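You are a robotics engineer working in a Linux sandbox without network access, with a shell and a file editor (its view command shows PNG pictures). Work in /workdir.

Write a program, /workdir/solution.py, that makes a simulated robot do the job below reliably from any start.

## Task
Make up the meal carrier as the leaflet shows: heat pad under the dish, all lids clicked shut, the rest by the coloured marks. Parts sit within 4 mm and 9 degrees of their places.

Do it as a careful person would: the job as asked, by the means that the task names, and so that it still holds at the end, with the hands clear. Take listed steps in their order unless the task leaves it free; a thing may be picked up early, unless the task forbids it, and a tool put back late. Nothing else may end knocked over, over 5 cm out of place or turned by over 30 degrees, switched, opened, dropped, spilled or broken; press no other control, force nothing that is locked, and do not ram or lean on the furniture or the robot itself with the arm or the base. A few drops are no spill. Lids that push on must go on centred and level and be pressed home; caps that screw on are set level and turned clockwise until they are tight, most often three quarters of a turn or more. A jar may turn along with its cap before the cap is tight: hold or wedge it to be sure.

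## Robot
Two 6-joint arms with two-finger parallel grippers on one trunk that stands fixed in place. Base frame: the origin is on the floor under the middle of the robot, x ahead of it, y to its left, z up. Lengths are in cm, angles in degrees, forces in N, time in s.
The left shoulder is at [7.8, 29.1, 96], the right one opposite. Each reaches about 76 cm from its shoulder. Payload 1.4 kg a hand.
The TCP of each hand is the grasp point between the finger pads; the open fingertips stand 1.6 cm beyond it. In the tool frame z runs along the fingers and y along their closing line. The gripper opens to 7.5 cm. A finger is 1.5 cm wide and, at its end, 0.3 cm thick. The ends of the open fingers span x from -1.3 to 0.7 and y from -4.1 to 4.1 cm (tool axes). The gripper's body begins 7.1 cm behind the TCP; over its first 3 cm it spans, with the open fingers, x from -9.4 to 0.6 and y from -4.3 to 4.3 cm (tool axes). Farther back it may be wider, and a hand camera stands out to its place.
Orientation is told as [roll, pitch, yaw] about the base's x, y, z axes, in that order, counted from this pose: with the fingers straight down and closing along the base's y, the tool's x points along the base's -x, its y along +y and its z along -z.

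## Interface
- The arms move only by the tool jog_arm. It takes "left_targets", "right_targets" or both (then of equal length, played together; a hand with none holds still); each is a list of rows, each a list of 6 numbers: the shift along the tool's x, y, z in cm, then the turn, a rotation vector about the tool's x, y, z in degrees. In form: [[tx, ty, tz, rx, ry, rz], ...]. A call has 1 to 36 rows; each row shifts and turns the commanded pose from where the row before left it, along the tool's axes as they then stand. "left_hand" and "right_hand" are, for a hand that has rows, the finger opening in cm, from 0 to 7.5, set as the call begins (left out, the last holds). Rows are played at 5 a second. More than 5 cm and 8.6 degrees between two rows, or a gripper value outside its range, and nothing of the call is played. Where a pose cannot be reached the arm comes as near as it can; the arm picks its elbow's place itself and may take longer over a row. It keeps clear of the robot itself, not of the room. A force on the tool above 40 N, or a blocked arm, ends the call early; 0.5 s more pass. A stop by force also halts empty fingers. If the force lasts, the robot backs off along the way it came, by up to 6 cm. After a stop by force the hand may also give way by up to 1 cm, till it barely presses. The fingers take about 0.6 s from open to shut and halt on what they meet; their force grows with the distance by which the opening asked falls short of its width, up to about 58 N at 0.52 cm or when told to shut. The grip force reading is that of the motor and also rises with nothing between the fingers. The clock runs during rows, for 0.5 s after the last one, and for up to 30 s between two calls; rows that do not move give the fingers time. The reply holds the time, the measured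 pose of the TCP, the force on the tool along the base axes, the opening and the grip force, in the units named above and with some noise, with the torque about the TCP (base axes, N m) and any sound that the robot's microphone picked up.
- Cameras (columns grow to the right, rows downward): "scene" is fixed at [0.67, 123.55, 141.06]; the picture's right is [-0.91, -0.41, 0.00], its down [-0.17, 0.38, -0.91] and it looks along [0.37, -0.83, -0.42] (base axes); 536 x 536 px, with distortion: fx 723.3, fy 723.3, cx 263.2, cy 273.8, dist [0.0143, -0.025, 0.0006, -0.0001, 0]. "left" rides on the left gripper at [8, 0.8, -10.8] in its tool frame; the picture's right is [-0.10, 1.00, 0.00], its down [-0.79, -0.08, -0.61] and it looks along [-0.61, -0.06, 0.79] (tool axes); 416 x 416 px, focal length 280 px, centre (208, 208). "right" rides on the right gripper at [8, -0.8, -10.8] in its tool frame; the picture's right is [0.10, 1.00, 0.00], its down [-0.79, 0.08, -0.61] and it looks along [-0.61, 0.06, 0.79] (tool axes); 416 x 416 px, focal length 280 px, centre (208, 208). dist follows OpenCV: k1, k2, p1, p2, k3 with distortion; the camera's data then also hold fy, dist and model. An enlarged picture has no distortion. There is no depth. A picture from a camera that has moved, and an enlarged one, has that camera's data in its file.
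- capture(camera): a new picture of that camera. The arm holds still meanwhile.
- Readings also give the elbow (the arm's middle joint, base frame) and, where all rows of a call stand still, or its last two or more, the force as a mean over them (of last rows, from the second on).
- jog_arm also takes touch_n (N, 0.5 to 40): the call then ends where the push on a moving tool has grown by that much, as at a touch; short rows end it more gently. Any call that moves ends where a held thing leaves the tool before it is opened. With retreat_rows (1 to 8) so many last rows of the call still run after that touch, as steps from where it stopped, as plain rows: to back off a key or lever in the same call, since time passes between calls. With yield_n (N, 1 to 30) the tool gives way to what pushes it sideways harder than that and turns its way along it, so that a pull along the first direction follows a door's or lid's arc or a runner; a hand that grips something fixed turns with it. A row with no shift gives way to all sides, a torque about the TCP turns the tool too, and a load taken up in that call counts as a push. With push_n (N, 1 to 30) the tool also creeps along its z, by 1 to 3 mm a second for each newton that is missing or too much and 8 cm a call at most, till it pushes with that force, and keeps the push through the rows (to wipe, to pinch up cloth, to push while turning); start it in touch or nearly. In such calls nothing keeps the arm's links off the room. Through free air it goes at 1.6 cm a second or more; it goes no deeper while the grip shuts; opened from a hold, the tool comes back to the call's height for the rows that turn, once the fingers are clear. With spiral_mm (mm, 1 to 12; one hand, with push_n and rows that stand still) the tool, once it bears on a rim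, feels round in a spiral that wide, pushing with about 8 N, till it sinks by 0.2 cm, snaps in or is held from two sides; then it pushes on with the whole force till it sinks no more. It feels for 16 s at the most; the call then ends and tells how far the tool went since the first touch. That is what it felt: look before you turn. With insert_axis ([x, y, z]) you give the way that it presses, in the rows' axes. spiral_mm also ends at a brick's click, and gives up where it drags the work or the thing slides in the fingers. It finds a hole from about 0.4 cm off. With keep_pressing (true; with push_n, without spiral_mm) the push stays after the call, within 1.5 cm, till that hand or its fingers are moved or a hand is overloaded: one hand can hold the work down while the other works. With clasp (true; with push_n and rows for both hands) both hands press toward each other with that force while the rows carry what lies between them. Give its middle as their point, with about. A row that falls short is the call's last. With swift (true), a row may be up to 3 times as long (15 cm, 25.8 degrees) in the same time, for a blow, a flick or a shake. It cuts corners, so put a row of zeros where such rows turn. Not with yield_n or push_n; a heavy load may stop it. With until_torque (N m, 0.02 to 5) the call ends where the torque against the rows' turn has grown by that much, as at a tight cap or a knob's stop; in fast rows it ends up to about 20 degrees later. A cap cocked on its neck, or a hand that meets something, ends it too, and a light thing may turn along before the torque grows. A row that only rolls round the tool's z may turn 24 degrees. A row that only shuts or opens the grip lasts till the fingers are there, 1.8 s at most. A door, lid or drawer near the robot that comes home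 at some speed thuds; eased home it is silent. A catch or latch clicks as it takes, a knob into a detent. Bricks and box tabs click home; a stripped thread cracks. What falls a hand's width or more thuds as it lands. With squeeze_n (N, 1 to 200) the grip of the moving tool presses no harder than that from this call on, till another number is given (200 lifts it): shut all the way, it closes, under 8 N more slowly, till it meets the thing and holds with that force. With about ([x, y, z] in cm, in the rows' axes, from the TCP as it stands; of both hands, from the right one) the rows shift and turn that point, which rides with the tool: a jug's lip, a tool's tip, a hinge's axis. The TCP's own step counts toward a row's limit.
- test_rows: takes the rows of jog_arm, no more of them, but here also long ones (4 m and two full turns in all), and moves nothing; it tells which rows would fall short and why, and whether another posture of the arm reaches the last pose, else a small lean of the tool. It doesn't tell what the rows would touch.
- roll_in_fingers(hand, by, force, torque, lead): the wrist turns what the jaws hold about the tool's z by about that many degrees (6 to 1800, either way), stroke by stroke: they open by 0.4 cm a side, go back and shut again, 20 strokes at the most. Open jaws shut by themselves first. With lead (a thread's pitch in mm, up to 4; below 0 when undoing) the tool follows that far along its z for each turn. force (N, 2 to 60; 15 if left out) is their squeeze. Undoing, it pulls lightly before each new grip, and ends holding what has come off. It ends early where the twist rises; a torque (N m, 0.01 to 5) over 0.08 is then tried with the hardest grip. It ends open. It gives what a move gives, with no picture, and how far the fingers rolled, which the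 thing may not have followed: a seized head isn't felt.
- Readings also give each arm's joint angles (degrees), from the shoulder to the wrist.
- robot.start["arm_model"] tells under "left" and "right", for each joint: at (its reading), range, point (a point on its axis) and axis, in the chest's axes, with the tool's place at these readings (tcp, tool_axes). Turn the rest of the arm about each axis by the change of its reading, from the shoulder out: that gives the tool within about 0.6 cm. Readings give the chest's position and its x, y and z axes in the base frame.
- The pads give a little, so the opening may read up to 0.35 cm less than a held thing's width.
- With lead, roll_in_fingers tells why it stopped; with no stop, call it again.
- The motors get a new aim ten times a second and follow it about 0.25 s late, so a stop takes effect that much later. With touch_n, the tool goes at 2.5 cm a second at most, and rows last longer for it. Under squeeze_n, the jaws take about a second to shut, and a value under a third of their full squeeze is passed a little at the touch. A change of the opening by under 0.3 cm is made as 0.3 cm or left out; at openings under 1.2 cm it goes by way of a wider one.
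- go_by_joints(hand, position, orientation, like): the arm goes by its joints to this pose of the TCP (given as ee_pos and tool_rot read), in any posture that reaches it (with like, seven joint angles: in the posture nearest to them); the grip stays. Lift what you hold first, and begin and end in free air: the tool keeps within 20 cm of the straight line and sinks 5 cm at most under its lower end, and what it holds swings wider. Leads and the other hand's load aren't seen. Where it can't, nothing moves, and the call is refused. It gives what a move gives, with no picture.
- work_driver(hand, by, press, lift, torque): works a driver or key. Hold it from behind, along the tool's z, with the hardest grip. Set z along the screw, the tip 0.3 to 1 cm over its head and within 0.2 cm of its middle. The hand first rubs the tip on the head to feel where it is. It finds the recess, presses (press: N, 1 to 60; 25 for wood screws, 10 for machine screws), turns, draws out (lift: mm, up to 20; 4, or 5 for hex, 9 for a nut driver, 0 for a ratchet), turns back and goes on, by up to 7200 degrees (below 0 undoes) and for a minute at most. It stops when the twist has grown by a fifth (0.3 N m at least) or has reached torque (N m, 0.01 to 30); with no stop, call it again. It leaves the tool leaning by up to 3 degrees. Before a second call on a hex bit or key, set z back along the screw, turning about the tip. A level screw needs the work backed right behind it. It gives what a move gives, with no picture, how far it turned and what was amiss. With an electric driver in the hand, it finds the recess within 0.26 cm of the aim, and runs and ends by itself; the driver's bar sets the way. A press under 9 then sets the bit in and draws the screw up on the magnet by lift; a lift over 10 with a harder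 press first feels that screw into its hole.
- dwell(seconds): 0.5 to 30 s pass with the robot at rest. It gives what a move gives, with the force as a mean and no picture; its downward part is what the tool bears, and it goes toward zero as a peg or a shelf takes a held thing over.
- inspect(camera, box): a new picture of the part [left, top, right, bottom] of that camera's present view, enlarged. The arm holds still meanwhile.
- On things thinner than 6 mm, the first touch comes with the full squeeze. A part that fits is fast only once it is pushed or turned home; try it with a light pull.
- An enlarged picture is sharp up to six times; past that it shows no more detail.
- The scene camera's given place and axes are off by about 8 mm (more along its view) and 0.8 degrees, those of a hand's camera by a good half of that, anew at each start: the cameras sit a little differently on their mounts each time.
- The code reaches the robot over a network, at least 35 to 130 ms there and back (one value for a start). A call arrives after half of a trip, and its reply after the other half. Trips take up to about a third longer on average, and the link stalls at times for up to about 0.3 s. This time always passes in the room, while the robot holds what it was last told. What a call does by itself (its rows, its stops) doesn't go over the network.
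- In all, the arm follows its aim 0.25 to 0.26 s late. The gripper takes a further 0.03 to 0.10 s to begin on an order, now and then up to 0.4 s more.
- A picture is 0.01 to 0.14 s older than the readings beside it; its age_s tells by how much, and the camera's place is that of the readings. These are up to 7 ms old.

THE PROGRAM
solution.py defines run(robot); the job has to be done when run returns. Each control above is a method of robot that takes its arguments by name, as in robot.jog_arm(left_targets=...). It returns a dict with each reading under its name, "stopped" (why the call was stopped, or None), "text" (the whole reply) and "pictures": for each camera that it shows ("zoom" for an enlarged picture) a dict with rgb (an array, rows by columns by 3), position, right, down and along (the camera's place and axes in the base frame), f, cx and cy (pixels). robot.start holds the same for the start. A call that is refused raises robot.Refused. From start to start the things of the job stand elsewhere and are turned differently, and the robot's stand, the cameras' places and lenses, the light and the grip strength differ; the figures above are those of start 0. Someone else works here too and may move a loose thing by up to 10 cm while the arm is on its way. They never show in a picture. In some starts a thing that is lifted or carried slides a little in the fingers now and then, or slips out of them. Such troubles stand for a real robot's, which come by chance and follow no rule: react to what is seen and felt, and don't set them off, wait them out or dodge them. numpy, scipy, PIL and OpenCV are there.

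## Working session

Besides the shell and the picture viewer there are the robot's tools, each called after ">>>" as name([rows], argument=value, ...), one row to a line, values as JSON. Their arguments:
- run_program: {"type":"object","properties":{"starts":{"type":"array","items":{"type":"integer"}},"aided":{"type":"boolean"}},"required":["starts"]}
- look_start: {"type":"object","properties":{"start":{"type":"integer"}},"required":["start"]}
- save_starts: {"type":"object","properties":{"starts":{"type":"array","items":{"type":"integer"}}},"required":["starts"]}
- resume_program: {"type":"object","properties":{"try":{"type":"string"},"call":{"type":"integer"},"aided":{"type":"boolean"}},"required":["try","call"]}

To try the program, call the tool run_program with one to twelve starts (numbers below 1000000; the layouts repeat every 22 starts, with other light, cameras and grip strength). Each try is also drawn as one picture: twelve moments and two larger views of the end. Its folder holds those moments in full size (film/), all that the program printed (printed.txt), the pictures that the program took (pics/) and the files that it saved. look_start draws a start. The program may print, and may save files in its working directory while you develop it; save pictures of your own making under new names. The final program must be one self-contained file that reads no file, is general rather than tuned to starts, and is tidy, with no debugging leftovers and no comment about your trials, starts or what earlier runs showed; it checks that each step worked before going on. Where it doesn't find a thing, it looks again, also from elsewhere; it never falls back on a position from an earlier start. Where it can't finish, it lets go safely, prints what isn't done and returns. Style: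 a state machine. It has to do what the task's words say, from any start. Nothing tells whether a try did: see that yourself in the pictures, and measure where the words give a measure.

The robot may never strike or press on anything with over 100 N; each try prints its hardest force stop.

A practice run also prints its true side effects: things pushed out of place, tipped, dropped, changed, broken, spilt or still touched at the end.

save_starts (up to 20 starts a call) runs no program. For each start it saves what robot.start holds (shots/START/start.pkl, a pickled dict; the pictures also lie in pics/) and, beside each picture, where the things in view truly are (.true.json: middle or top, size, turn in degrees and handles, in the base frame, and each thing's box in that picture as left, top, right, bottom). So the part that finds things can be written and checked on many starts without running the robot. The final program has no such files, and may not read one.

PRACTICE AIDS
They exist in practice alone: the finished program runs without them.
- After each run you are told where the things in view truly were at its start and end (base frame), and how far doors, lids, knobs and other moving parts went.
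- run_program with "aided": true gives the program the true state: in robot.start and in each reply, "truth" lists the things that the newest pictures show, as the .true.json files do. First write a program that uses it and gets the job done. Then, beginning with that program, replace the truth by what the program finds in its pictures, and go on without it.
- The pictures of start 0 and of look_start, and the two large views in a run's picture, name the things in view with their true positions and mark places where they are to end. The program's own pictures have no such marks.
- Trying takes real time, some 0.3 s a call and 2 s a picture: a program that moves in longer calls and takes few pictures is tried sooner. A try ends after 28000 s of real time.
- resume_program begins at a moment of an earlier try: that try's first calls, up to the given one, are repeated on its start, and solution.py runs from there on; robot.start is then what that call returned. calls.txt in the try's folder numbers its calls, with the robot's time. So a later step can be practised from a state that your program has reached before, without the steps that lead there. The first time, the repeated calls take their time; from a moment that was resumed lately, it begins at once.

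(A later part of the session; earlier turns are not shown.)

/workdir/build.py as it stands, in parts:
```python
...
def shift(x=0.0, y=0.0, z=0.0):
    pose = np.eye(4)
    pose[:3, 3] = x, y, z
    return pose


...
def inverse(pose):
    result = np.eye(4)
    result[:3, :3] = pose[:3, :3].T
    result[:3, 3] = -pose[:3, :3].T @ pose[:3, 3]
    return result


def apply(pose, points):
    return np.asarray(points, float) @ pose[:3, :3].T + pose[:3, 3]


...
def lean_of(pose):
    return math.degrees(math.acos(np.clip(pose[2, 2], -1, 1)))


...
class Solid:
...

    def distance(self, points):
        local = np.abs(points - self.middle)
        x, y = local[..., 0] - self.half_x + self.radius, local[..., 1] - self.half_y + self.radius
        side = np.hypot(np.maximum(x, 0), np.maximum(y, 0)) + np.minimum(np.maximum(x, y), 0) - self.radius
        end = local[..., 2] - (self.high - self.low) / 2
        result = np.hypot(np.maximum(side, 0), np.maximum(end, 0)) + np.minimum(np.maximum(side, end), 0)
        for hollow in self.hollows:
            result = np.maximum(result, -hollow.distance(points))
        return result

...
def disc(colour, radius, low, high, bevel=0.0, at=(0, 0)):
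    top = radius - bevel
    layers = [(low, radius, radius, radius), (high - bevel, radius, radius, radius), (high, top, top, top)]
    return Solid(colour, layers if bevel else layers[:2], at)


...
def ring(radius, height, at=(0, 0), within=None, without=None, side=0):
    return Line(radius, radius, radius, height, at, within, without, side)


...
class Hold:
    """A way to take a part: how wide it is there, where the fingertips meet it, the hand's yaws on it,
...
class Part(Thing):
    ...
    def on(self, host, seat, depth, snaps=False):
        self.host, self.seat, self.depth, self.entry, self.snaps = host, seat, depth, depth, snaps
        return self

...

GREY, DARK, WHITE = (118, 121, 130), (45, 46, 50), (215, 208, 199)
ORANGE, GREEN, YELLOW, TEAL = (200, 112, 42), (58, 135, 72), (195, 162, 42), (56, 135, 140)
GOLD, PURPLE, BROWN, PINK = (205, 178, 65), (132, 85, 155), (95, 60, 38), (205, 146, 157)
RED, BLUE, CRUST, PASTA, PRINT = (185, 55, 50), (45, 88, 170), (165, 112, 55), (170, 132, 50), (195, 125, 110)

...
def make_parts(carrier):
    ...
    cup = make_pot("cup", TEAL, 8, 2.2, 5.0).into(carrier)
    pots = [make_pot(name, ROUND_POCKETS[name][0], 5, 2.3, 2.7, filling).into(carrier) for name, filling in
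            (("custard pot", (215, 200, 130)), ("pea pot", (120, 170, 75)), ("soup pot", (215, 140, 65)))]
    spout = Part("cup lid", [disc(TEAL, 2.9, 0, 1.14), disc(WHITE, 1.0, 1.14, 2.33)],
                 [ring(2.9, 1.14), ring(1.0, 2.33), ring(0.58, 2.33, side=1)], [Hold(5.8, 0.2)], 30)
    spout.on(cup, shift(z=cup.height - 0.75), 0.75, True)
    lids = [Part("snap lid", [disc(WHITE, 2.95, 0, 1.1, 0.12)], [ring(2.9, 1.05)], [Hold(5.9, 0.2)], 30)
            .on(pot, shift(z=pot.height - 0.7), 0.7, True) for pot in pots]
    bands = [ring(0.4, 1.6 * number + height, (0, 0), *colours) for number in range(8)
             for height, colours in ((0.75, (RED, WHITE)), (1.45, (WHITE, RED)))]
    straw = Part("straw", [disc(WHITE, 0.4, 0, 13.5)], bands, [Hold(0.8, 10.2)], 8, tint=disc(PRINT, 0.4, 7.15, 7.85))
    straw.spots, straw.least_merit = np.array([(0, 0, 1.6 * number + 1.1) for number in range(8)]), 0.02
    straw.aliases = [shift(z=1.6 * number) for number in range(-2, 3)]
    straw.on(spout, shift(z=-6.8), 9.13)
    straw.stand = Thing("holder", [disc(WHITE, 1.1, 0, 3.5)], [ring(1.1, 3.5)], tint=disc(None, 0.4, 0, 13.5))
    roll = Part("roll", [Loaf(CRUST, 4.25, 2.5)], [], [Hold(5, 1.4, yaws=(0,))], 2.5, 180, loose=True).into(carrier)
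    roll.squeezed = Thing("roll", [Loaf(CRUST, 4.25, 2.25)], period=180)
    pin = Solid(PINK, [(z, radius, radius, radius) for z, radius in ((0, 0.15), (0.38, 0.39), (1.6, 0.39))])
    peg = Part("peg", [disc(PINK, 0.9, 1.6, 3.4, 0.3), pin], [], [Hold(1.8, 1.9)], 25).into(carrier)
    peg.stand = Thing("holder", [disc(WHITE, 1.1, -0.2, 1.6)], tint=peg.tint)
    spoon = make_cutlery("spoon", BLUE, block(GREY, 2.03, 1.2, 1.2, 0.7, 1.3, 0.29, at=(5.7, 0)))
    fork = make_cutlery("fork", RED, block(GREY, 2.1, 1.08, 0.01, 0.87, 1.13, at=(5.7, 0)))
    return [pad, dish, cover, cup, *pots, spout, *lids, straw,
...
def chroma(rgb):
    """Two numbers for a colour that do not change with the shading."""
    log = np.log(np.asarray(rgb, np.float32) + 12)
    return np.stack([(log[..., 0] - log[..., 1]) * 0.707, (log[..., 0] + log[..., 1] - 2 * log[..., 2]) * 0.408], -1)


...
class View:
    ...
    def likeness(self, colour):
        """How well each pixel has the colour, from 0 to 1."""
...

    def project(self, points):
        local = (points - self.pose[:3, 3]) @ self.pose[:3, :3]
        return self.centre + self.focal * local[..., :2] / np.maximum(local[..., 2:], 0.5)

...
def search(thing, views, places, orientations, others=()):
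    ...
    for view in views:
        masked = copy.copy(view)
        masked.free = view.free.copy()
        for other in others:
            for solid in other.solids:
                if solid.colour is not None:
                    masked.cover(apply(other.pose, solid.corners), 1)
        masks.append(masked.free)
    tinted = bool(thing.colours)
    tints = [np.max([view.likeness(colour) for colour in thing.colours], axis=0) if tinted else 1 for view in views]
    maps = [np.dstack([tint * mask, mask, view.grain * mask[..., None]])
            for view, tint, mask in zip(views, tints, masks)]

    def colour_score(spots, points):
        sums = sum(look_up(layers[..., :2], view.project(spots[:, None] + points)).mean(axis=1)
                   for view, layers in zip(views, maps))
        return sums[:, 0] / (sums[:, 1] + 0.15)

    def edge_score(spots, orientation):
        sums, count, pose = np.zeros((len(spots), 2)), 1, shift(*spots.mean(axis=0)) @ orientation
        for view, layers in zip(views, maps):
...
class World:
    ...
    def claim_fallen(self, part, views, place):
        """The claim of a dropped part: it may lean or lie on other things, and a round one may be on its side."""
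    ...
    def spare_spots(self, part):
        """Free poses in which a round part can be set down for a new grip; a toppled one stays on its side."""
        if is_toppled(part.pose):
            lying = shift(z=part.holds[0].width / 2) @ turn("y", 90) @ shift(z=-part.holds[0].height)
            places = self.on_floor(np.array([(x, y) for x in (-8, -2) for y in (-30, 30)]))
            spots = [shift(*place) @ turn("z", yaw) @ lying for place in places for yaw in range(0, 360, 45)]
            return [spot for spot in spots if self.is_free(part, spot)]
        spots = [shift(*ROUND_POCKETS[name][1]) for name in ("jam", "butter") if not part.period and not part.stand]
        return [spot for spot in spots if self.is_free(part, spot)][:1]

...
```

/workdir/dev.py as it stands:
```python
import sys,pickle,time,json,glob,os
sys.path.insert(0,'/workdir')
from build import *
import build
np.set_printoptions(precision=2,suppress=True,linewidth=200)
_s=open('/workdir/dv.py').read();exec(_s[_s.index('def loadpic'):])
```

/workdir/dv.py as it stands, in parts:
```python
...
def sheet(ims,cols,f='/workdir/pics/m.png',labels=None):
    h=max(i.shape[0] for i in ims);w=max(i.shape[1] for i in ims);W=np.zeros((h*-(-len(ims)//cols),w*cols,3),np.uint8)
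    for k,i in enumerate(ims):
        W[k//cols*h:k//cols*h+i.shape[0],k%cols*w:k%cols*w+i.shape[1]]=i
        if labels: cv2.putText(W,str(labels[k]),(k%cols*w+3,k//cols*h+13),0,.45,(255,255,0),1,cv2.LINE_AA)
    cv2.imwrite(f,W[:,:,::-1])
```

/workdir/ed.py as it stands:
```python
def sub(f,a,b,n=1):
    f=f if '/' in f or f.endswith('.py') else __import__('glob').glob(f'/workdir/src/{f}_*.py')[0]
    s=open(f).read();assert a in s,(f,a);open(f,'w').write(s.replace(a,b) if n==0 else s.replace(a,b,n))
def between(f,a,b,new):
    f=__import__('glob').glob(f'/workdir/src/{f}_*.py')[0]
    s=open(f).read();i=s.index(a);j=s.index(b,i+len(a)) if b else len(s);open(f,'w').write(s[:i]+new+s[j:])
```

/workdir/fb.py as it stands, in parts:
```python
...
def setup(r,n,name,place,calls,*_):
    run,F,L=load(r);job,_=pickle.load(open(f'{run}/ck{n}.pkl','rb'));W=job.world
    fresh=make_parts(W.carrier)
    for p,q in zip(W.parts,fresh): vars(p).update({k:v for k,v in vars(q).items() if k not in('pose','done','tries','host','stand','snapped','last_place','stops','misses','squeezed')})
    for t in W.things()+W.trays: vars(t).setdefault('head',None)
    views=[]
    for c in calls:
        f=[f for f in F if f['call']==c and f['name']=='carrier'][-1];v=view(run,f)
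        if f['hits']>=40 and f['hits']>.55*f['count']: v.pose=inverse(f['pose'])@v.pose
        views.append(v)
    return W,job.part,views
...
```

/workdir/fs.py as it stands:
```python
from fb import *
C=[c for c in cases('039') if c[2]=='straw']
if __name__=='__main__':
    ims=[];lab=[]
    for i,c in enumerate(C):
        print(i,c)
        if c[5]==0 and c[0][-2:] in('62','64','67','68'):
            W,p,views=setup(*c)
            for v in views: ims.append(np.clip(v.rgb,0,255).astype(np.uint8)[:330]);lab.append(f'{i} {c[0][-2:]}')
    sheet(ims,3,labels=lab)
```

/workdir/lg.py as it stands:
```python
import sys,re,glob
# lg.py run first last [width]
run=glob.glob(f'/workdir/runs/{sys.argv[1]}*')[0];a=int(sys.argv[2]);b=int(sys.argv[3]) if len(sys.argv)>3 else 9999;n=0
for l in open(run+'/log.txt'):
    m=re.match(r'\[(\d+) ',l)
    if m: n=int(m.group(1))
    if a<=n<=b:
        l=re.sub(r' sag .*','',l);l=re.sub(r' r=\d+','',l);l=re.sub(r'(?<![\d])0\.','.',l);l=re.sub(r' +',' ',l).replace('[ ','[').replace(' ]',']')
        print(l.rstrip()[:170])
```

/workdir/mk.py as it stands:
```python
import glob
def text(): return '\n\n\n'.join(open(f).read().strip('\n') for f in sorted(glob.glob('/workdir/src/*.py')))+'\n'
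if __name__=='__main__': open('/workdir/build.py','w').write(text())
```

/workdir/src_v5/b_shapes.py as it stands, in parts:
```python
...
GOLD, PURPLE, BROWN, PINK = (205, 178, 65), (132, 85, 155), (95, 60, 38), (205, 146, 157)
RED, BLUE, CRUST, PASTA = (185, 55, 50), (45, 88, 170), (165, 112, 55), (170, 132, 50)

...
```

View /workdir/pics/m.png

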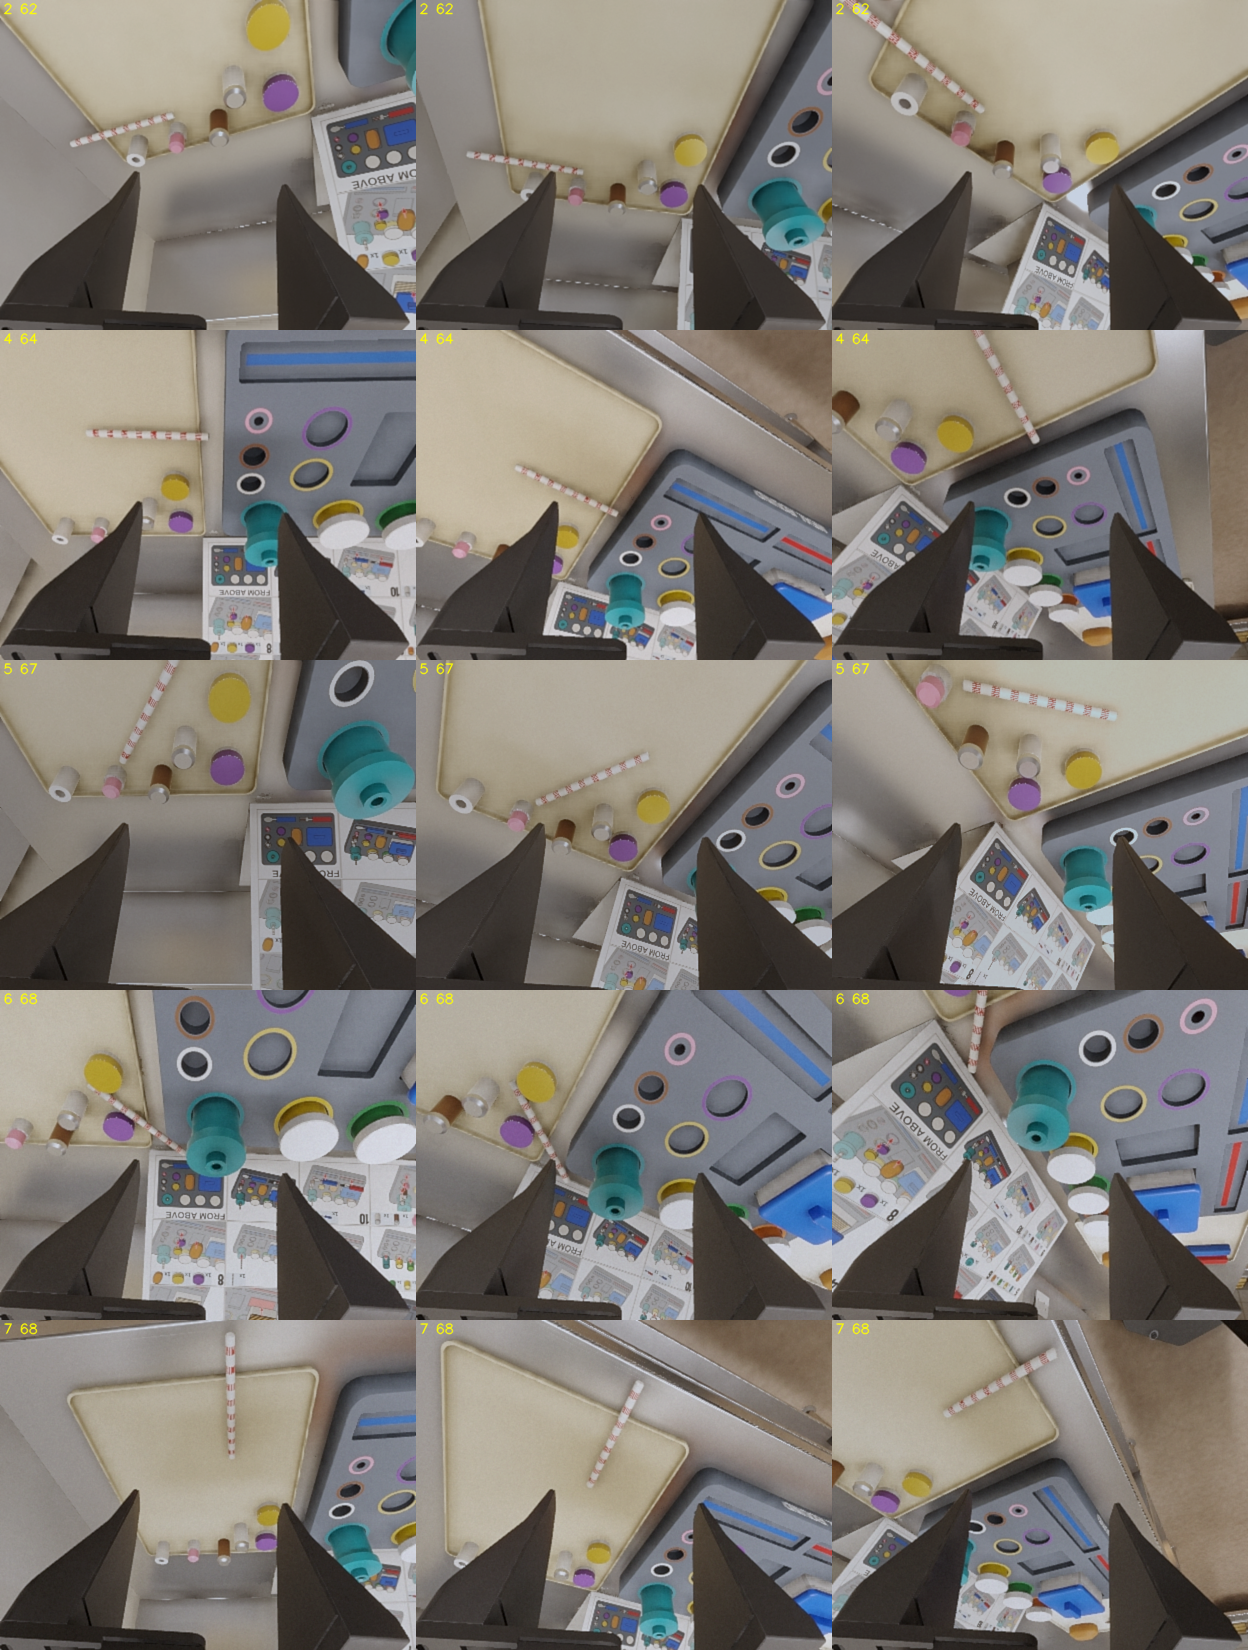

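```bash
cd /workdir && cat > fs2.py <<'E'
from fs import *
from multiprocessing import Pool
def one(i):
    W,p,views=setup(*C[i]);t=time.time();log=[];_c=W.claim;_f=W.confirm
    def c(th,v,found,cov):
        log.append(f"| n{len(found)} {found[0][0] if found else 0:.3f}");r=_c(th,v,found,cov);log.append(f">{r[0]:.3f}");return r
    def f(th,g,cov,v):
        r=_f(th,g,cov,v);log.append(f"{r[1]/max(r[2],40):.2f}");return r
    W.claim=c;W.confirm=f
    m,pose=W.claim_fallen(p,views,C[i][3])
    ims=[]
    for v in views:
        ims.append(np.dstack([(v.likeness(p.colours[0])*255*v.free)]*3).astype(np.uint8)[:330])
    return f'{i} {C[i][0]} old {C[i][5]} {" ".join(log)} '+('' if pose is None else f'{apply(pose,p.tint.middle)} lean {lean_of(pose):.0f}')+f' {time.time()-t:.0f}s',ims
if __name__=='__main__':
    I=list(map(int,sys.argv[1:])) or range(len(C));R=Pool(2).map(one,I,1)
    for s,_ in R: print(s)
    sheet([i for _,ims in R for i in ims],3,labels=[i for i in I for _ in range(3)])
E
python3 fs2.py 2 4 5 7
```

```text
2 039_start62 old 0.0 | n5 0.054 0.26 0.26 0.26 0.28 0.26 0.27 0.23 0.26 0.25 0.22 >0.000 | n0 0.000 >0.000 | n2 0.007 0.51 0.57 0.64 0.60 0.55 >0.000  3s
4 039_start64 old 0.0 | n4 0.024 0.41 0.33 0.43 0.39 0.41 >0.000 | n1 0.006 0.68 0.71 0.71 0.73 0.68 >0.000 | n12 0.007 0.49 0.54 0.62 0.72 0.77 0.76 0.71 0.62 0.57 0.52 0.69 0.76 0.70 0.61 0.58 0.69 0.72 0.68 0.75 0.69 >0.000  5s
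5 039_start67 old 0.0 | n0 0.000 >0.000 | n0 0.000 >0.000 | n0 0.000 >0.000  1s
7 039_start68 old 0.0 | n4 0.031 0.28 0.29 0.22 0.26 0.22 0.27 0.23 0.30 0.26 0.24 >0.000 | n0 0.000 >0.000 | n0 0.000 >0.000  3s
```

View /workdir/pics/m.png

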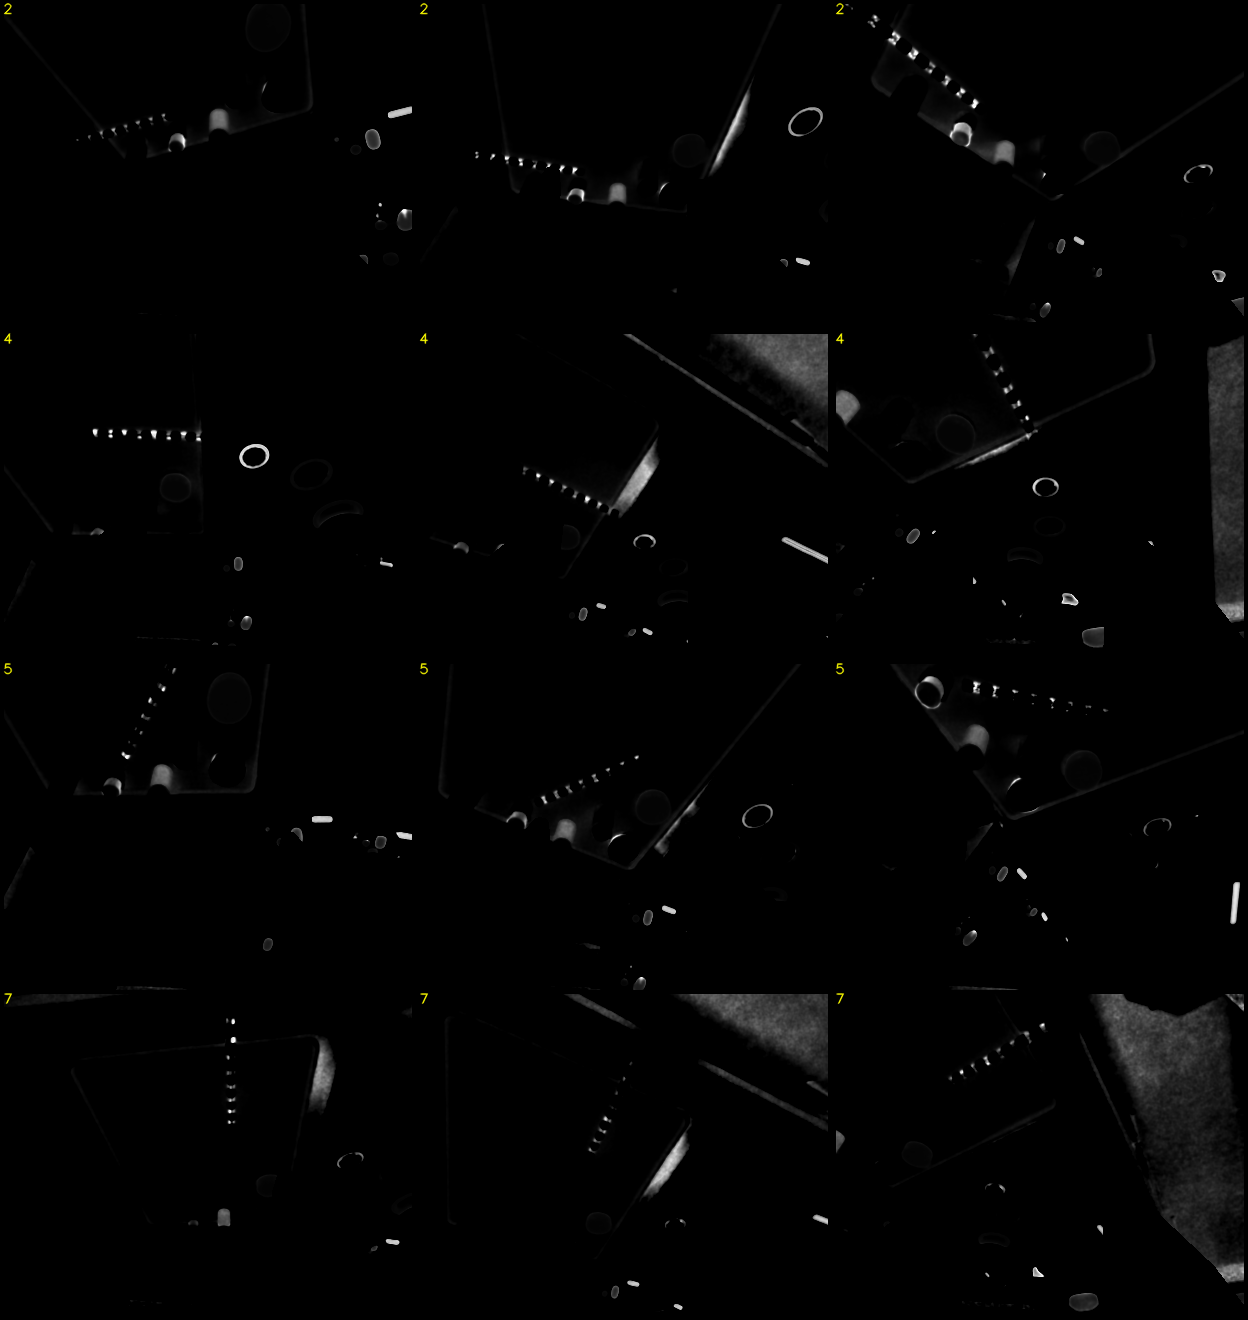

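```bash
cd /workdir && rm -rf src_v6 && cp -r src src_v6 && cat ed.py && cat > e1.py <<'E'
from ed import *
sub('c','''    def project(self, points):
        local = (points - self.pose[:3, 3]) @ self.pose[:3, :3]''','''    def specks(self):
        """How clearly each pixel is at a small patch that is redder than all round it, from 0 to 1."""
        excess = cv2.morphologyEx(cv2.GaussianBlur(self.chroma[..., 0], (0, 0), 1), cv2.MORPH_TOPHAT, np.ones((15, 15)))
        return np.clip(cv2.dilate(excess, np.ones((3, 3))) * 14 - 0.4, 0, 1)

    def project(self, points):
        local = (points - self.pose[:3, 3]) @ self.pose[:3, :3]''')
sub('c','''    tinted = bool(thing.colours)
    tints = [np.max([view.likeness(colour) for colour in thing.colours], axis=0) if tinted else 1 for view in views]
    maps = [np.dstack([tint * mask, mask, view.grain * mask[..., None]])
            for view, tint, mask in zip(views, tints, masks)]
''','''    tinted = bool(thing.colours)
    maps = [np.dstack([(thing.shows(view) if tinted else 1) * mask, mask, view.grain * mask[..., None]])
            for view, mask in zip(views, masks)]
''')
sub('b','''    def distance(self, points):
        local = apply(inverse(self.pose), points)
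        return np.min(''','''    def shows(self, view):
        """How well each pixel has the thing's colours."""
        return np.max([view.likeness(colour) for colour in self.colours], axis=0)

    def distance(self, points):
        local = apply(inverse(self.pose), points)
        return np.min(''')
sub('b','''GREY, DARK, WHITE = ''','''class Straw(Part):
    """A white tube that is known by its printed bands."""

    def __init__(self):
        middles = 1.1 + 1.6 * np.arange(8)
        bands = [ring(0.4, middle + side, (0, 0), *colours) for middle in middles
                 for side, colours in ((-0.35, (RED, WHITE)), (0.35, (WHITE, RED)))]
        super().__init__("straw", [disc(WHITE, 0.4, 0, 13.5)], bands, [Hold(0.8, 10.2)], 8,
                         tint=disc(RED, 0.4, 7.15, 7.85))
        self.spots, self.least_merit = np.outer(middles, (0, 0, 1)), 0.005
        self.aliases = [shift(z=1.6 * number) for number in range(-2, 3)]

    def shows(self, view):
        return view.specks()


GREY, DARK, WHITE = ''')
between('b','    bands = [ring(0.4, 1.6 * number','    straw.stand = ','    straw = Straw().on(spout, shift(z=-6.8), 9.13)\n')
sub('b','RED, BLUE, CRUST, PASTA, PRINT = (185, 55, 50), (45, 88, 170), (165, 112, 55), (170, 132, 50), (195, 125, 110)','RED, BLUE, CRUST, PASTA = (185, 55, 50), (45, 88, 170), (165, 112, 55), (170, 132, 50)')
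E
python3 e1.py && python3 mk.py && sed -i 's/for p,q in zip(W.parts,fresh): vars(p)/for p,q in zip(W.parts,fresh): p.__class__=q.__class__;vars(p)/' fb.py && sed -i 's/v.likeness(p.colours\[0\])/p.shows(v)/' fs2.py && sed -i "s/cases('039')/cases('03[89]')/" fs.py && python3 fs2.py
```

```text
def sub(f,a,b,n=1):
    f=f if '/' in f or f.endswith('.py') else __import__('glob').glob(f'/workdir/src/{f}_*.py')[0]
    s=open(f).read();assert a in s,(f,a);open(f,'w').write(s.replace(a,b) if n==0 else s.replace(a,b,n))
def between(f,a,b,new):
    f=__import__('glob').glob(f'/workdir/src/{f}_*.py')[0]
    s=open(f).read();i=s.index(a);j=s.index(b,i+len(a)) if b else len(s);open(f,'w').write(s[:i]+new+s[j:])
0 038_start54 old 0.0 | n141 0.080 0.33 0.26 0.28 0.30 0.31 0.22 0.20 0.24 0.27 0.27 0.24 0.23 0.26 0.24 0.25 0.46 0.45 0.41 0.38 0.29 >0.000 | n43 0.078 0.69 0.76 0.75 0.66 0.56 0.46 0.57 0.66 0.75 0.75 0.74 0.66 0.56 0.46 0.36 0.25 0.36 0.46 0.57 0.66 >0.059 | n190 0.076 0.69 0.75 0.72 0.68 0.58 0.46 0.57 0.67 0.73 0.75 0.46 0.74 0.74 0.64 0.43 0.74 0.66 0.58 0.47 0.36 >0.050 [ 10.35 -40.58  -2.81] lean 90 21s
1 038_start55 old 0.0 | n140 0.120 0.45 0.43 0.39 0.36 0.30 0.43 0.43 0.42 0.42 0.43 0.42 0.46 0.45 0.45 0.43 0.52 0.49 0.47 0.43 0.46 >0.000 | n146 0.081 0.67 0.74 0.70 0.66 0.60 0.63 0.67 0.72 0.73 0.67 0.73 0.67 0.60 0.56 0.47 0.44 0.50 0.55 0.59 0.67 >0.060 | n192 0.087 0.68 0.74 0.70 0.68 0.61 0.67 0.68 0.64 0.52 0.45 0.57 0.67 0.70 0.61 0.51 0.61 0.62 0.69 0.71 0.74 >0.056 [  2.9  -18.79  -3.25] lean 90 56s
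2 038_start56 old 0.0 | n187 0.086 0.29 0.28 0.29 0.30 0.26 0.44 0.28 0.25 0.27 0.30 0.32 0.30 0.29 0.27 0.27 0.45 0.42 0.41 0.43 0.41 >0.000 | n175 0.091 0.70 0.71 0.74 0.70 0.66 0.67 0.69 0.76 0.70 0.71 >0.067 | n196 0.083 0.69 0.68 0.76 0.69 0.66 0.69 0.69 0.75 0.70 0.69 0.51 0.47 0.68 0.71 0.67 0.69 0.67 0.69 0.68 0.76 >0.055 [  4.29 -33.22  -2.89] lean 90 48s
3 038_start57 old 0.0 | n134 0.094 0.41 0.35 0.31 0.24 0.21 0.36 0.30 0.28 0.26 0.23 0.34 0.36 0.32 0.30 0.28 0.35 0.32 0.33 0.33 0.31 >0.000 | n134 0.038 0.36 0.37 0.38 0.41 0.42 0.32 0.35 0.35 0.38 0.38 0.50 0.47 0.41 0.41 0.39 0.42 0.43 0.40 0.39 0.38 >0.000 | n179 0.080 0.53 0.57 0.58 0.53 0.49 0.33 0.33 0.34 0.35 0.27 0.63 0.69 0.74 0.50 0.50 0.33 0.32 0.35 0.37 0.41 >0.039 [ 16.09 -20.66  -2.02] lean 80 51s
4 038_start59 old 0.0 | n177 0.111 0.33 0.34 0.27 0.29 0.31 0.36 0.26 0.27 0.26 0.24 0.33 0.32 0.32 0.33 0.31 0.35 0.32 0.33 0.29 0.32 >0.000 | n189 0.023 0.00 0.00 0.17 0.47 0.31 0.00 0.00 0.42 0.33 0.27 0.32 0.45 0.47 0.00 0.00 0.31 0.33 0.31 0.29 0.58 >0.013 | n192 0.065 0.53 0.58 0.64 0.68 0.77 0.46 0.43 0.37 0.39 0.35 0.65 0.68 0.77 0.72 0.70 0.37 0.38 0.41 0.43 0.48 >0.043 [  9.39 -24.08  -1.37] lean 105 58s
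5 039_start61 old 0.034 | n179 0.097 0.31 0.29 0.29 0.29 0.27 0.34 0.36 0.29 0.29 0.30 0.28 0.32 0.31 0.29 0.29 0.33 0.38 0.35 0.29 0.28 >0.000 | n139 0.082 0.46 0.47 0.47 0.42 0.38 0.41 0.37 0.45 0.44 0.37 0.47 0.44 0.37 0.36 0.39 >0.000 | n188 0.093 0.69 0.74 0.78 0.71 0.61 0.51 0.72 0.79 0.47 0.46 0.62 0.73 0.78 0.76 0.63 0.55 0.62 0.73 0.78 0.46 >0.063 [ 16.99 -27.45  -2.26] lean 82 79s
6 039_start61 old 0.0 | n186 0.109 0.39 0.36 0.30 0.27 0.25 0.38 0.27 0.29 0.30 0.29 0.29 0.31 0.25 0.24 0.29 0.30 0.30 0.29 0.33 0.33 >0.000 | n139 0.046 0.44 0.42 0.44 0.45 0.39 0.39 0.44 0.42 0.43 0.42 0.32 0.35 0.38 0.41 0.41 0.42 0.44 0.37 0.36 0.33 >0.000 | n188 0.085 0.64 0.72 0.80 0.74 0.70 0.71 0.74 0.79 0.72 0.62 0.32 0.30 0.30 0.35 0.33 0.30 0.35 0.38 0.37 0.40 >0.059 [ 17.35 -25.73  -2.19] lean 100 42s
7 039_start62 old 0.0 | n140 0.079 0.43 0.34 0.38 0.27 0.34 0.42 0.45 0.40 0.32 0.35 0.32 0.26 0.24 0.26 0.25 0.26 0.28 0.25 0.24 0.25 >0.000 | n25 0.032 0.43 0.49 0.53 0.55 0.52 0.48 0.54 0.56 0.52 0.47 0.48 0.53 0.60 0.53 0.48 >0.017 | n134 0.056 0.45 0.47 0.47 0.45 0.42 0.49 0.45 0.44 0.40 0.33 0.38 0.41 0.50 0.53 0.52 0.40 0.43 0.46 0.39 0.33 >0.000 [ 11.25 -42.02  -2.72] lean 90 15s
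8 039_start64 old 0.037 | n175 0.082 0.43 0.39 0.32 0.29 0.27 0.26 0.25 0.26 0.21 0.23 0.35 0.30 0.29 0.24 0.28 0.30 0.30 0.25 0.28 0.29 >0.000 | n180 0.099 0.72 0.74 0.77 0.74 0.71 0.65 0.70 0.74 0.77 0.73 0.77 0.73 0.74 0.68 0.65 0.65 0.68 0.72 0.72 0.74 >0.076 | n200 0.099 0.72 0.73 0.78 0.75 0.72 0.76 0.79 0.73 0.76 0.69 0.74 0.68 0.72 0.74 0.73 0.59 0.70 0.73 0.74 0.77 >0.067 [  3.47 -31.88  -2.86] lean 90 45s
9 039_start64 old 0.0 | n176 0.116 0.32 0.29 0.31 0.25 0.25 0.39 0.30 0.19 0.18 0.18 0.29 0.29 0.26 0.28 0.27 0.32 0.25 0.24 0.24 0.21 >0.000 | n136 0.027 0.71 0.74 0.68 0.59 0.52 0.61 0.68 0.76 0.71 0.70 0.43 0.52 0.61 0.68 0.76 0.68 0.71 0.71 0.73 0.68 >0.020 | n186 0.048 0.20 0.19 0.22 0.20 0.17 0.57 0.62 0.70 0.75 0.70 0.21 0.25 0.22 0.24 0.23 0.73 0.68 0.75 0.69 0.63 >0.028 [ -1.95 -25.47  -2.41] lean 86 36s
10 039_start67 old 0.0 | n169 0.082 0.43 0.39 0.36 0.32 0.31 0.29 0.26 0.29 0.28 0.25 0.45 0.38 0.34 0.34 0.30 0.41 0.36 0.37 0.31 0.31 >0.000 | n67 0.058 0.62 0.68 0.76 0.71 0.70 0.70 0.75 0.68 0.60 0.51 >0.044 | n188 0.060 0.64 0.71 0.76 0.73 0.73 0.32 0.31 0.35 0.31 0.29 0.72 0.76 0.68 0.62 0.52 0.29 0.30 0.28 0.29 0.28 >0.040 [  6.39 -31.85  -2.89] lean 90 23s
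11 039_start68 old 0.0 | n115 0.123 0.47 0.41 0.36 0.31 0.28 0.50 0.46 0.43 0.42 0.42 0.50 0.45 0.44 0.43 0.41 0.28 0.21 0.27 0.45 0.40 >0.000 | n149 0.031 0.30 0.32 0.31 0.31 0.28 0.45 0.50 0.48 0.46 0.45 0.43 0.46 0.42 0.41 0.42 0.36 0.30 0.29 0.33 0.32 >0.000 | n190 0.074 0.61 0.69 0.75 0.71 0.68 0.42 0.40 0.39 0.38 0.37 0.45 0.39 0.36 0.37 0.34 0.37 0.39 0.45 0.44 0.47 >0.048 [ 12.12 -20.52  -1.96] lean 84 61s
12 039_start68 old 0.0 | n200 0.158 0.39 0.41 0.40 0.37 0.31 0.39 0.39 0.38 0.36 0.39 0.41 0.41 0.40 0.33 0.35 0.37 0.38 0.37 0.36 0.34 >0.000 | n47 0.056 0.55 0.66 0.79 0.73 0.65 0.75 0.68 0.63 0.60 0.58 0.61 0.63 0.68 0.74 0.81 0.79 0.73 0.65 0.62 0.60 >0.044 | n200 0.095 0.70 0.75 0.81 0.74 0.64 0.65 0.72 0.80 0.73 0.71 0.69 0.75 0.81 0.74 0.64 0.31 0.38 0.43 0.36 0.36 >0.068 [-10.65 -28.97  -2.41] lean 95 11s
```

```bash
cd /workdir && cat > e1.py <<'E'
from ed import *
sub('b','(0, 0, 1)), 0.005','(0, 0, 1)), 0.01')
sub('h','@ shift(z=-part.holds[0].height)','@ shift(z=-part.height / 2)')
E
python3 e1.py && python3 mk.py && sed -i 's/^        ims.append(np.dstack.*/        ims.append(overlay(v,[(p,pose)] if pose is not None else [],3,W.things(),330))/' fs2.py && python3 fs2.py 7 9 12 | cut -c1-20; python3 lg.py 039_start63 0 | grep -n "cup lid" | grep -vE "^\S+ fit" | head -70
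```

```text
7 039_start62 old 0.
9 039_start64 old 0.
12 039_start68 old 0
182:== cup lid try 1 right cost 1.94 tilt 40 src lean 0 twist 0 lean 0 depth .8
183:[287 t=546] approach cup lid
185:[289 t=551] grasp cup lid
187:[293 t=558] lift cup lid
189:[295 t=560] carry cup lid
190: FORCED DROP cup lid at [5.73 -30.54 6.73]
192:[298 t=568] recover cup lid
193:[299 t=569] back_out cup lid
195:[300 t=571] let_go cup lid
197:[302 t=574] lost cup lid
198:[302 t=574] find cup lid
200: fallen cup lid at [6.93 -22.69] [304, 306, 308] merit .000 6s
201: fallen cup lid at (6, -16) [310, 312, 314] merit .000 7s
202: fallen cup lid at (6, -34) [316, 318, 320] merit .000 2s
203: fallen cup lid at (-8, -16) [322, 324, 326] merit .000 1s
204:== cup lid try 2 right cost 1.13 tilt 40 src lean 0 twist 0 lean 0 depth .8
205:[332 t=646] approach cup lid
207:== cup lid try 3 right cost .94 tilt 40 src lean 0 twist 0 lean 0 depth .8
208:[334 t=652] approach cup lid
210:[336 t=654] grasp cup lid
212:[340 t=661] lift cup lid
214:[342 t=663] carry cup lid
215:[343 t=669] aim cup lid
222:[350 t=675] insert cup lid
225:[353 t=680] press cup lid
232:[360 t=697] recover cup lid
234:[361 t=698] back_out cup lid
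237:[362 t=700] carry cup lid
239:[363 t=703] aim cup lid
247:[368 t=706] insert cup lid
253:[372 t=714] back_out cup lid
256:[373 t=715] carry cup lid
258:[374 t=718] aim cup lid
275:[388 t=734] insert cup lid
279:[391 t=740] back_out cup lid
282:[392 t=742] carry cup lid
284:[393 t=744] aim cup lid
296:[402 t=752] insert cup lid
300:[405 t=758] back_out cup lid
303:[406 t=759] carry cup lid
305:[407 t=762] aim cup lid
315:[414 t=768] insert cup lid
319:[417 t=773] back_out cup lid
322:[418 t=775] put_back cup lid
328:[421 t=786] let_go cup lid
332:[423 t=789] lost cup lid
333:[423 t=789] find cup lid
337: fallen cup lid at [-.74 -35.66] [425, 427, 429] merit .257 [-1.16 -35.64 -1.22] lean 2 axis [.03 -. 1.] 2s
338:== cup lid try 4 right cost .50 tilt 40 src lean 2 twist 0 lean 0 depth .8
339:[429 t=799] approach cup lid
342:[431 t=806] grasp cup lid
347:[434 t=812] lift cup lid
350:[436 t=814] carry cup lid
352:[437 t=819] aim cup lid
355:[439 t=819] back_out cup lid
358:[440 t=822] carry cup lid
360:[441 t=824] aim cup lid
372:[450 t=834] insert cup lid
378:[454 t=841] back_out cup lid
381:[455 t=843] carry cup lid
383:[456 t=846] aim cup lid
397:[467 t=857] insert cup lid
403:[471 t=864] back_out cup lid
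406:[472 t=866] carry cup lid
408:[473 t=869] aim cup lid
419:[481 t=876] insert cup lid
425:[485 t=883] back_out cup lid
428:[486 t=885] carry cup lid
430:[487 t=888] aim cup lid
438:[492 t=891] insert cup lid
```

View /workdir/pics/m.png

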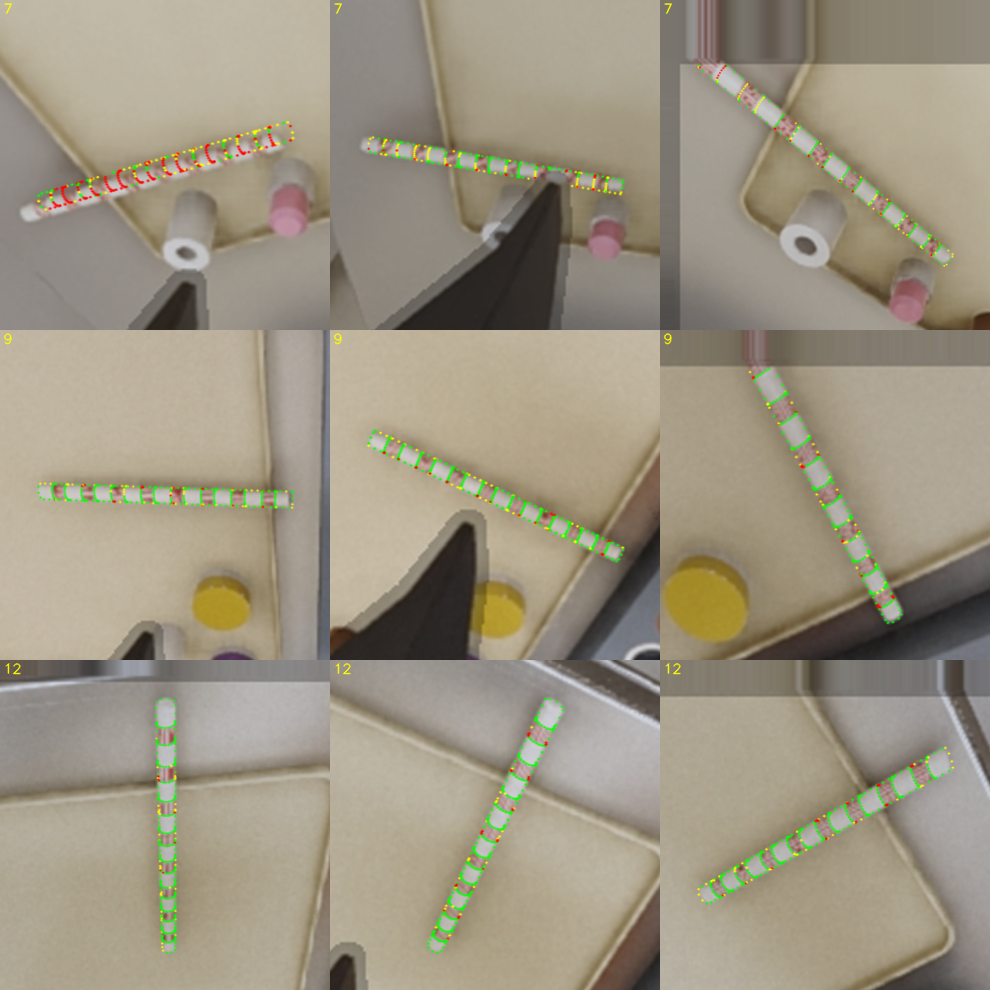

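```bash
cd /workdir && python3 lg.py 039_start63 302 372 | cut -c1-200 | head -70; S=400 C=4 python3 pm.py 039_start63 330 334 342 345 365 427 431 436
```

```text
[302 t=574] lost cup lid
[302 t=574] find cup lid
 fit@304 carrier 205/221 d [.24 -.29 -.14 -.24 -.02 -.42]
 fallen cup lid at [6.93 -22.69] [304, 306, 308] merit .000 6s
 fallen cup lid at (6, -16) [310, 312, 314] merit .000 7s
 fallen cup lid at (6, -34) [316, 318, 320] merit .000 2s
 fallen cup lid at (-8, -16) [322, 324, 326] merit .000 1s
== cup lid try 2 right cost 1.13 tilt 40 src lean 0 twist 0 lean 0 depth .8
[332 t=646] approach cup lid
 fit@334 cup lid 99/163 d [1.13 .17 .1 -. -.03 1.59] at [-1.66 -35.8 -2.85] lean .2
== cup lid try 3 right cost .94 tilt 40 src lean 0 twist 0 lean 0 depth .8
[334 t=652] approach cup lid
 fit@336 cup lid 93/163 d [-.31 .08 -.02 -.01 .01 -.32] at [-1.97 -35.72 -2.87] lean .2
[336 t=654] grasp cup lid
 settle 1 calls [.2 -.01 .01] -> [. -.07 -.14 -.16 .57 .25]
[340 t=661] lift cup lid
 fit@342 cup lid 72/126 d [-.21 .06 -.01 -1.2 8.69 .38] at [-2.1 -35.53 -.35] lean 8.7
[342 t=663] carry cup lid
[343 t=669] aim cup lid
 fit@344 cup lid 87/173 d [-1.05 -.7 .04 .2 4.31 .17] at [7.62 -13.12 8.18] lean 4.2
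 fit@344 cup 142/168 d [. . -. .02 -.02 .02] at [8.88 -12.5 -2.6] lean .2
 settle 1 calls [1.23 .71 -2.78] -> [-.02 .13 -.57 .13 -.07 -.17]
 fit@347 cup lid 77/155 d [-.15 -.1 -.03 .1 1.18 .31] at [8.77 -12.6 5.89] lean 1.1
 fit@347 cup 86/111 d [. -.01 . -. . -.01] at [8.88 -12.51 -2.6] lean .2
 settle 2 calls [.09 .18 -.49] -> [-.02 -.01 -.43 .19 -.84 -1.54]
[350 t=675] insert cup lid
 creep from [-.03 .01 .8] to [.26 .19 .64] z 5.01 F [1. -1. 1.]
 creep from [.26 .19 .65] to [.36 .19 .54] z 4.89 F [3. . .]
[353 t=680] press cup lid
 ! 356 stopped in row 12 (right hand): the arm was blocked (hand on something outside); the commanded pose is now the measured one ['stops so far: 1', 'stopped in row 12 
 ! 357 None ['stops so far: 1']
 ! 358 None ['stops so far: 1']
 ! 359 None ['stops so far: 1']
 ! 360 None ['stops so far: 1']
 INTERRUPTED stopped in row 12 (right hand): the arm was blocked (hand on something outside); the commanded pose is now the measured one
[360 t=697] recover cup lid
 ! 361 None ['stops so far: 1']
[361 t=698] back_out cup lid
 ! 362 None ['stops so far: 1']
 rise 1.89 -> [-.22 -.1 1.26] F [-4. -2. -1.] w 5.62
[362 t=700] carry cup lid
 ! 363 None ['stops so far: 1']
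[363 t=703] aim cup lid
 fit@364 cup lid 63/108 d [-.26 -.32 1.02 -2.14 2.1 1.26] at [8.55 -12.86 9.13] lean 2.8
 fit@364 cup 126/157 d [.08 -.01 -.01 .02 -.01 .07] at [8.96 -12.52 -2.61] lean .3
 ! 366 None ['stops so far: 1']
 settle 1 calls [.35 .34 -3.74] -> [.01 -.02 -.62 -.09 -.21 .05]
 fit@367 cup lid 67/103 d [-.02 .04 -.01 -.43 -.21 -.33] at [8.95 -12.46 5.96] lean .5
 fit@367 cup 86/123 d [.01 .01 -. -.01 .01 -.02] at [8.94 -12.51 -2.61] lean .2
 settle 0 calls [-.05 -.05 -.57] -> [.04 -.01 -.57 .5 .02 .29]
[368 t=706] insert cup lid
 ! 369 None ['stops so far: 1']
 ! 370 None ['stops so far: 1']
 ! 371 None ['stops so far: 1']
 ! 372 None ['stops so far: 1']
 creep from [.05 .11 .8] to [.31 .19 .76] z 5.38 F [1. . .]
[372 t=714] back_out cup lid
 ! 373 None ['stops so far: 1']
 rise 1.21 -> [-.01 .02 .67] F [-1. -1. -1.] w 5.62
```

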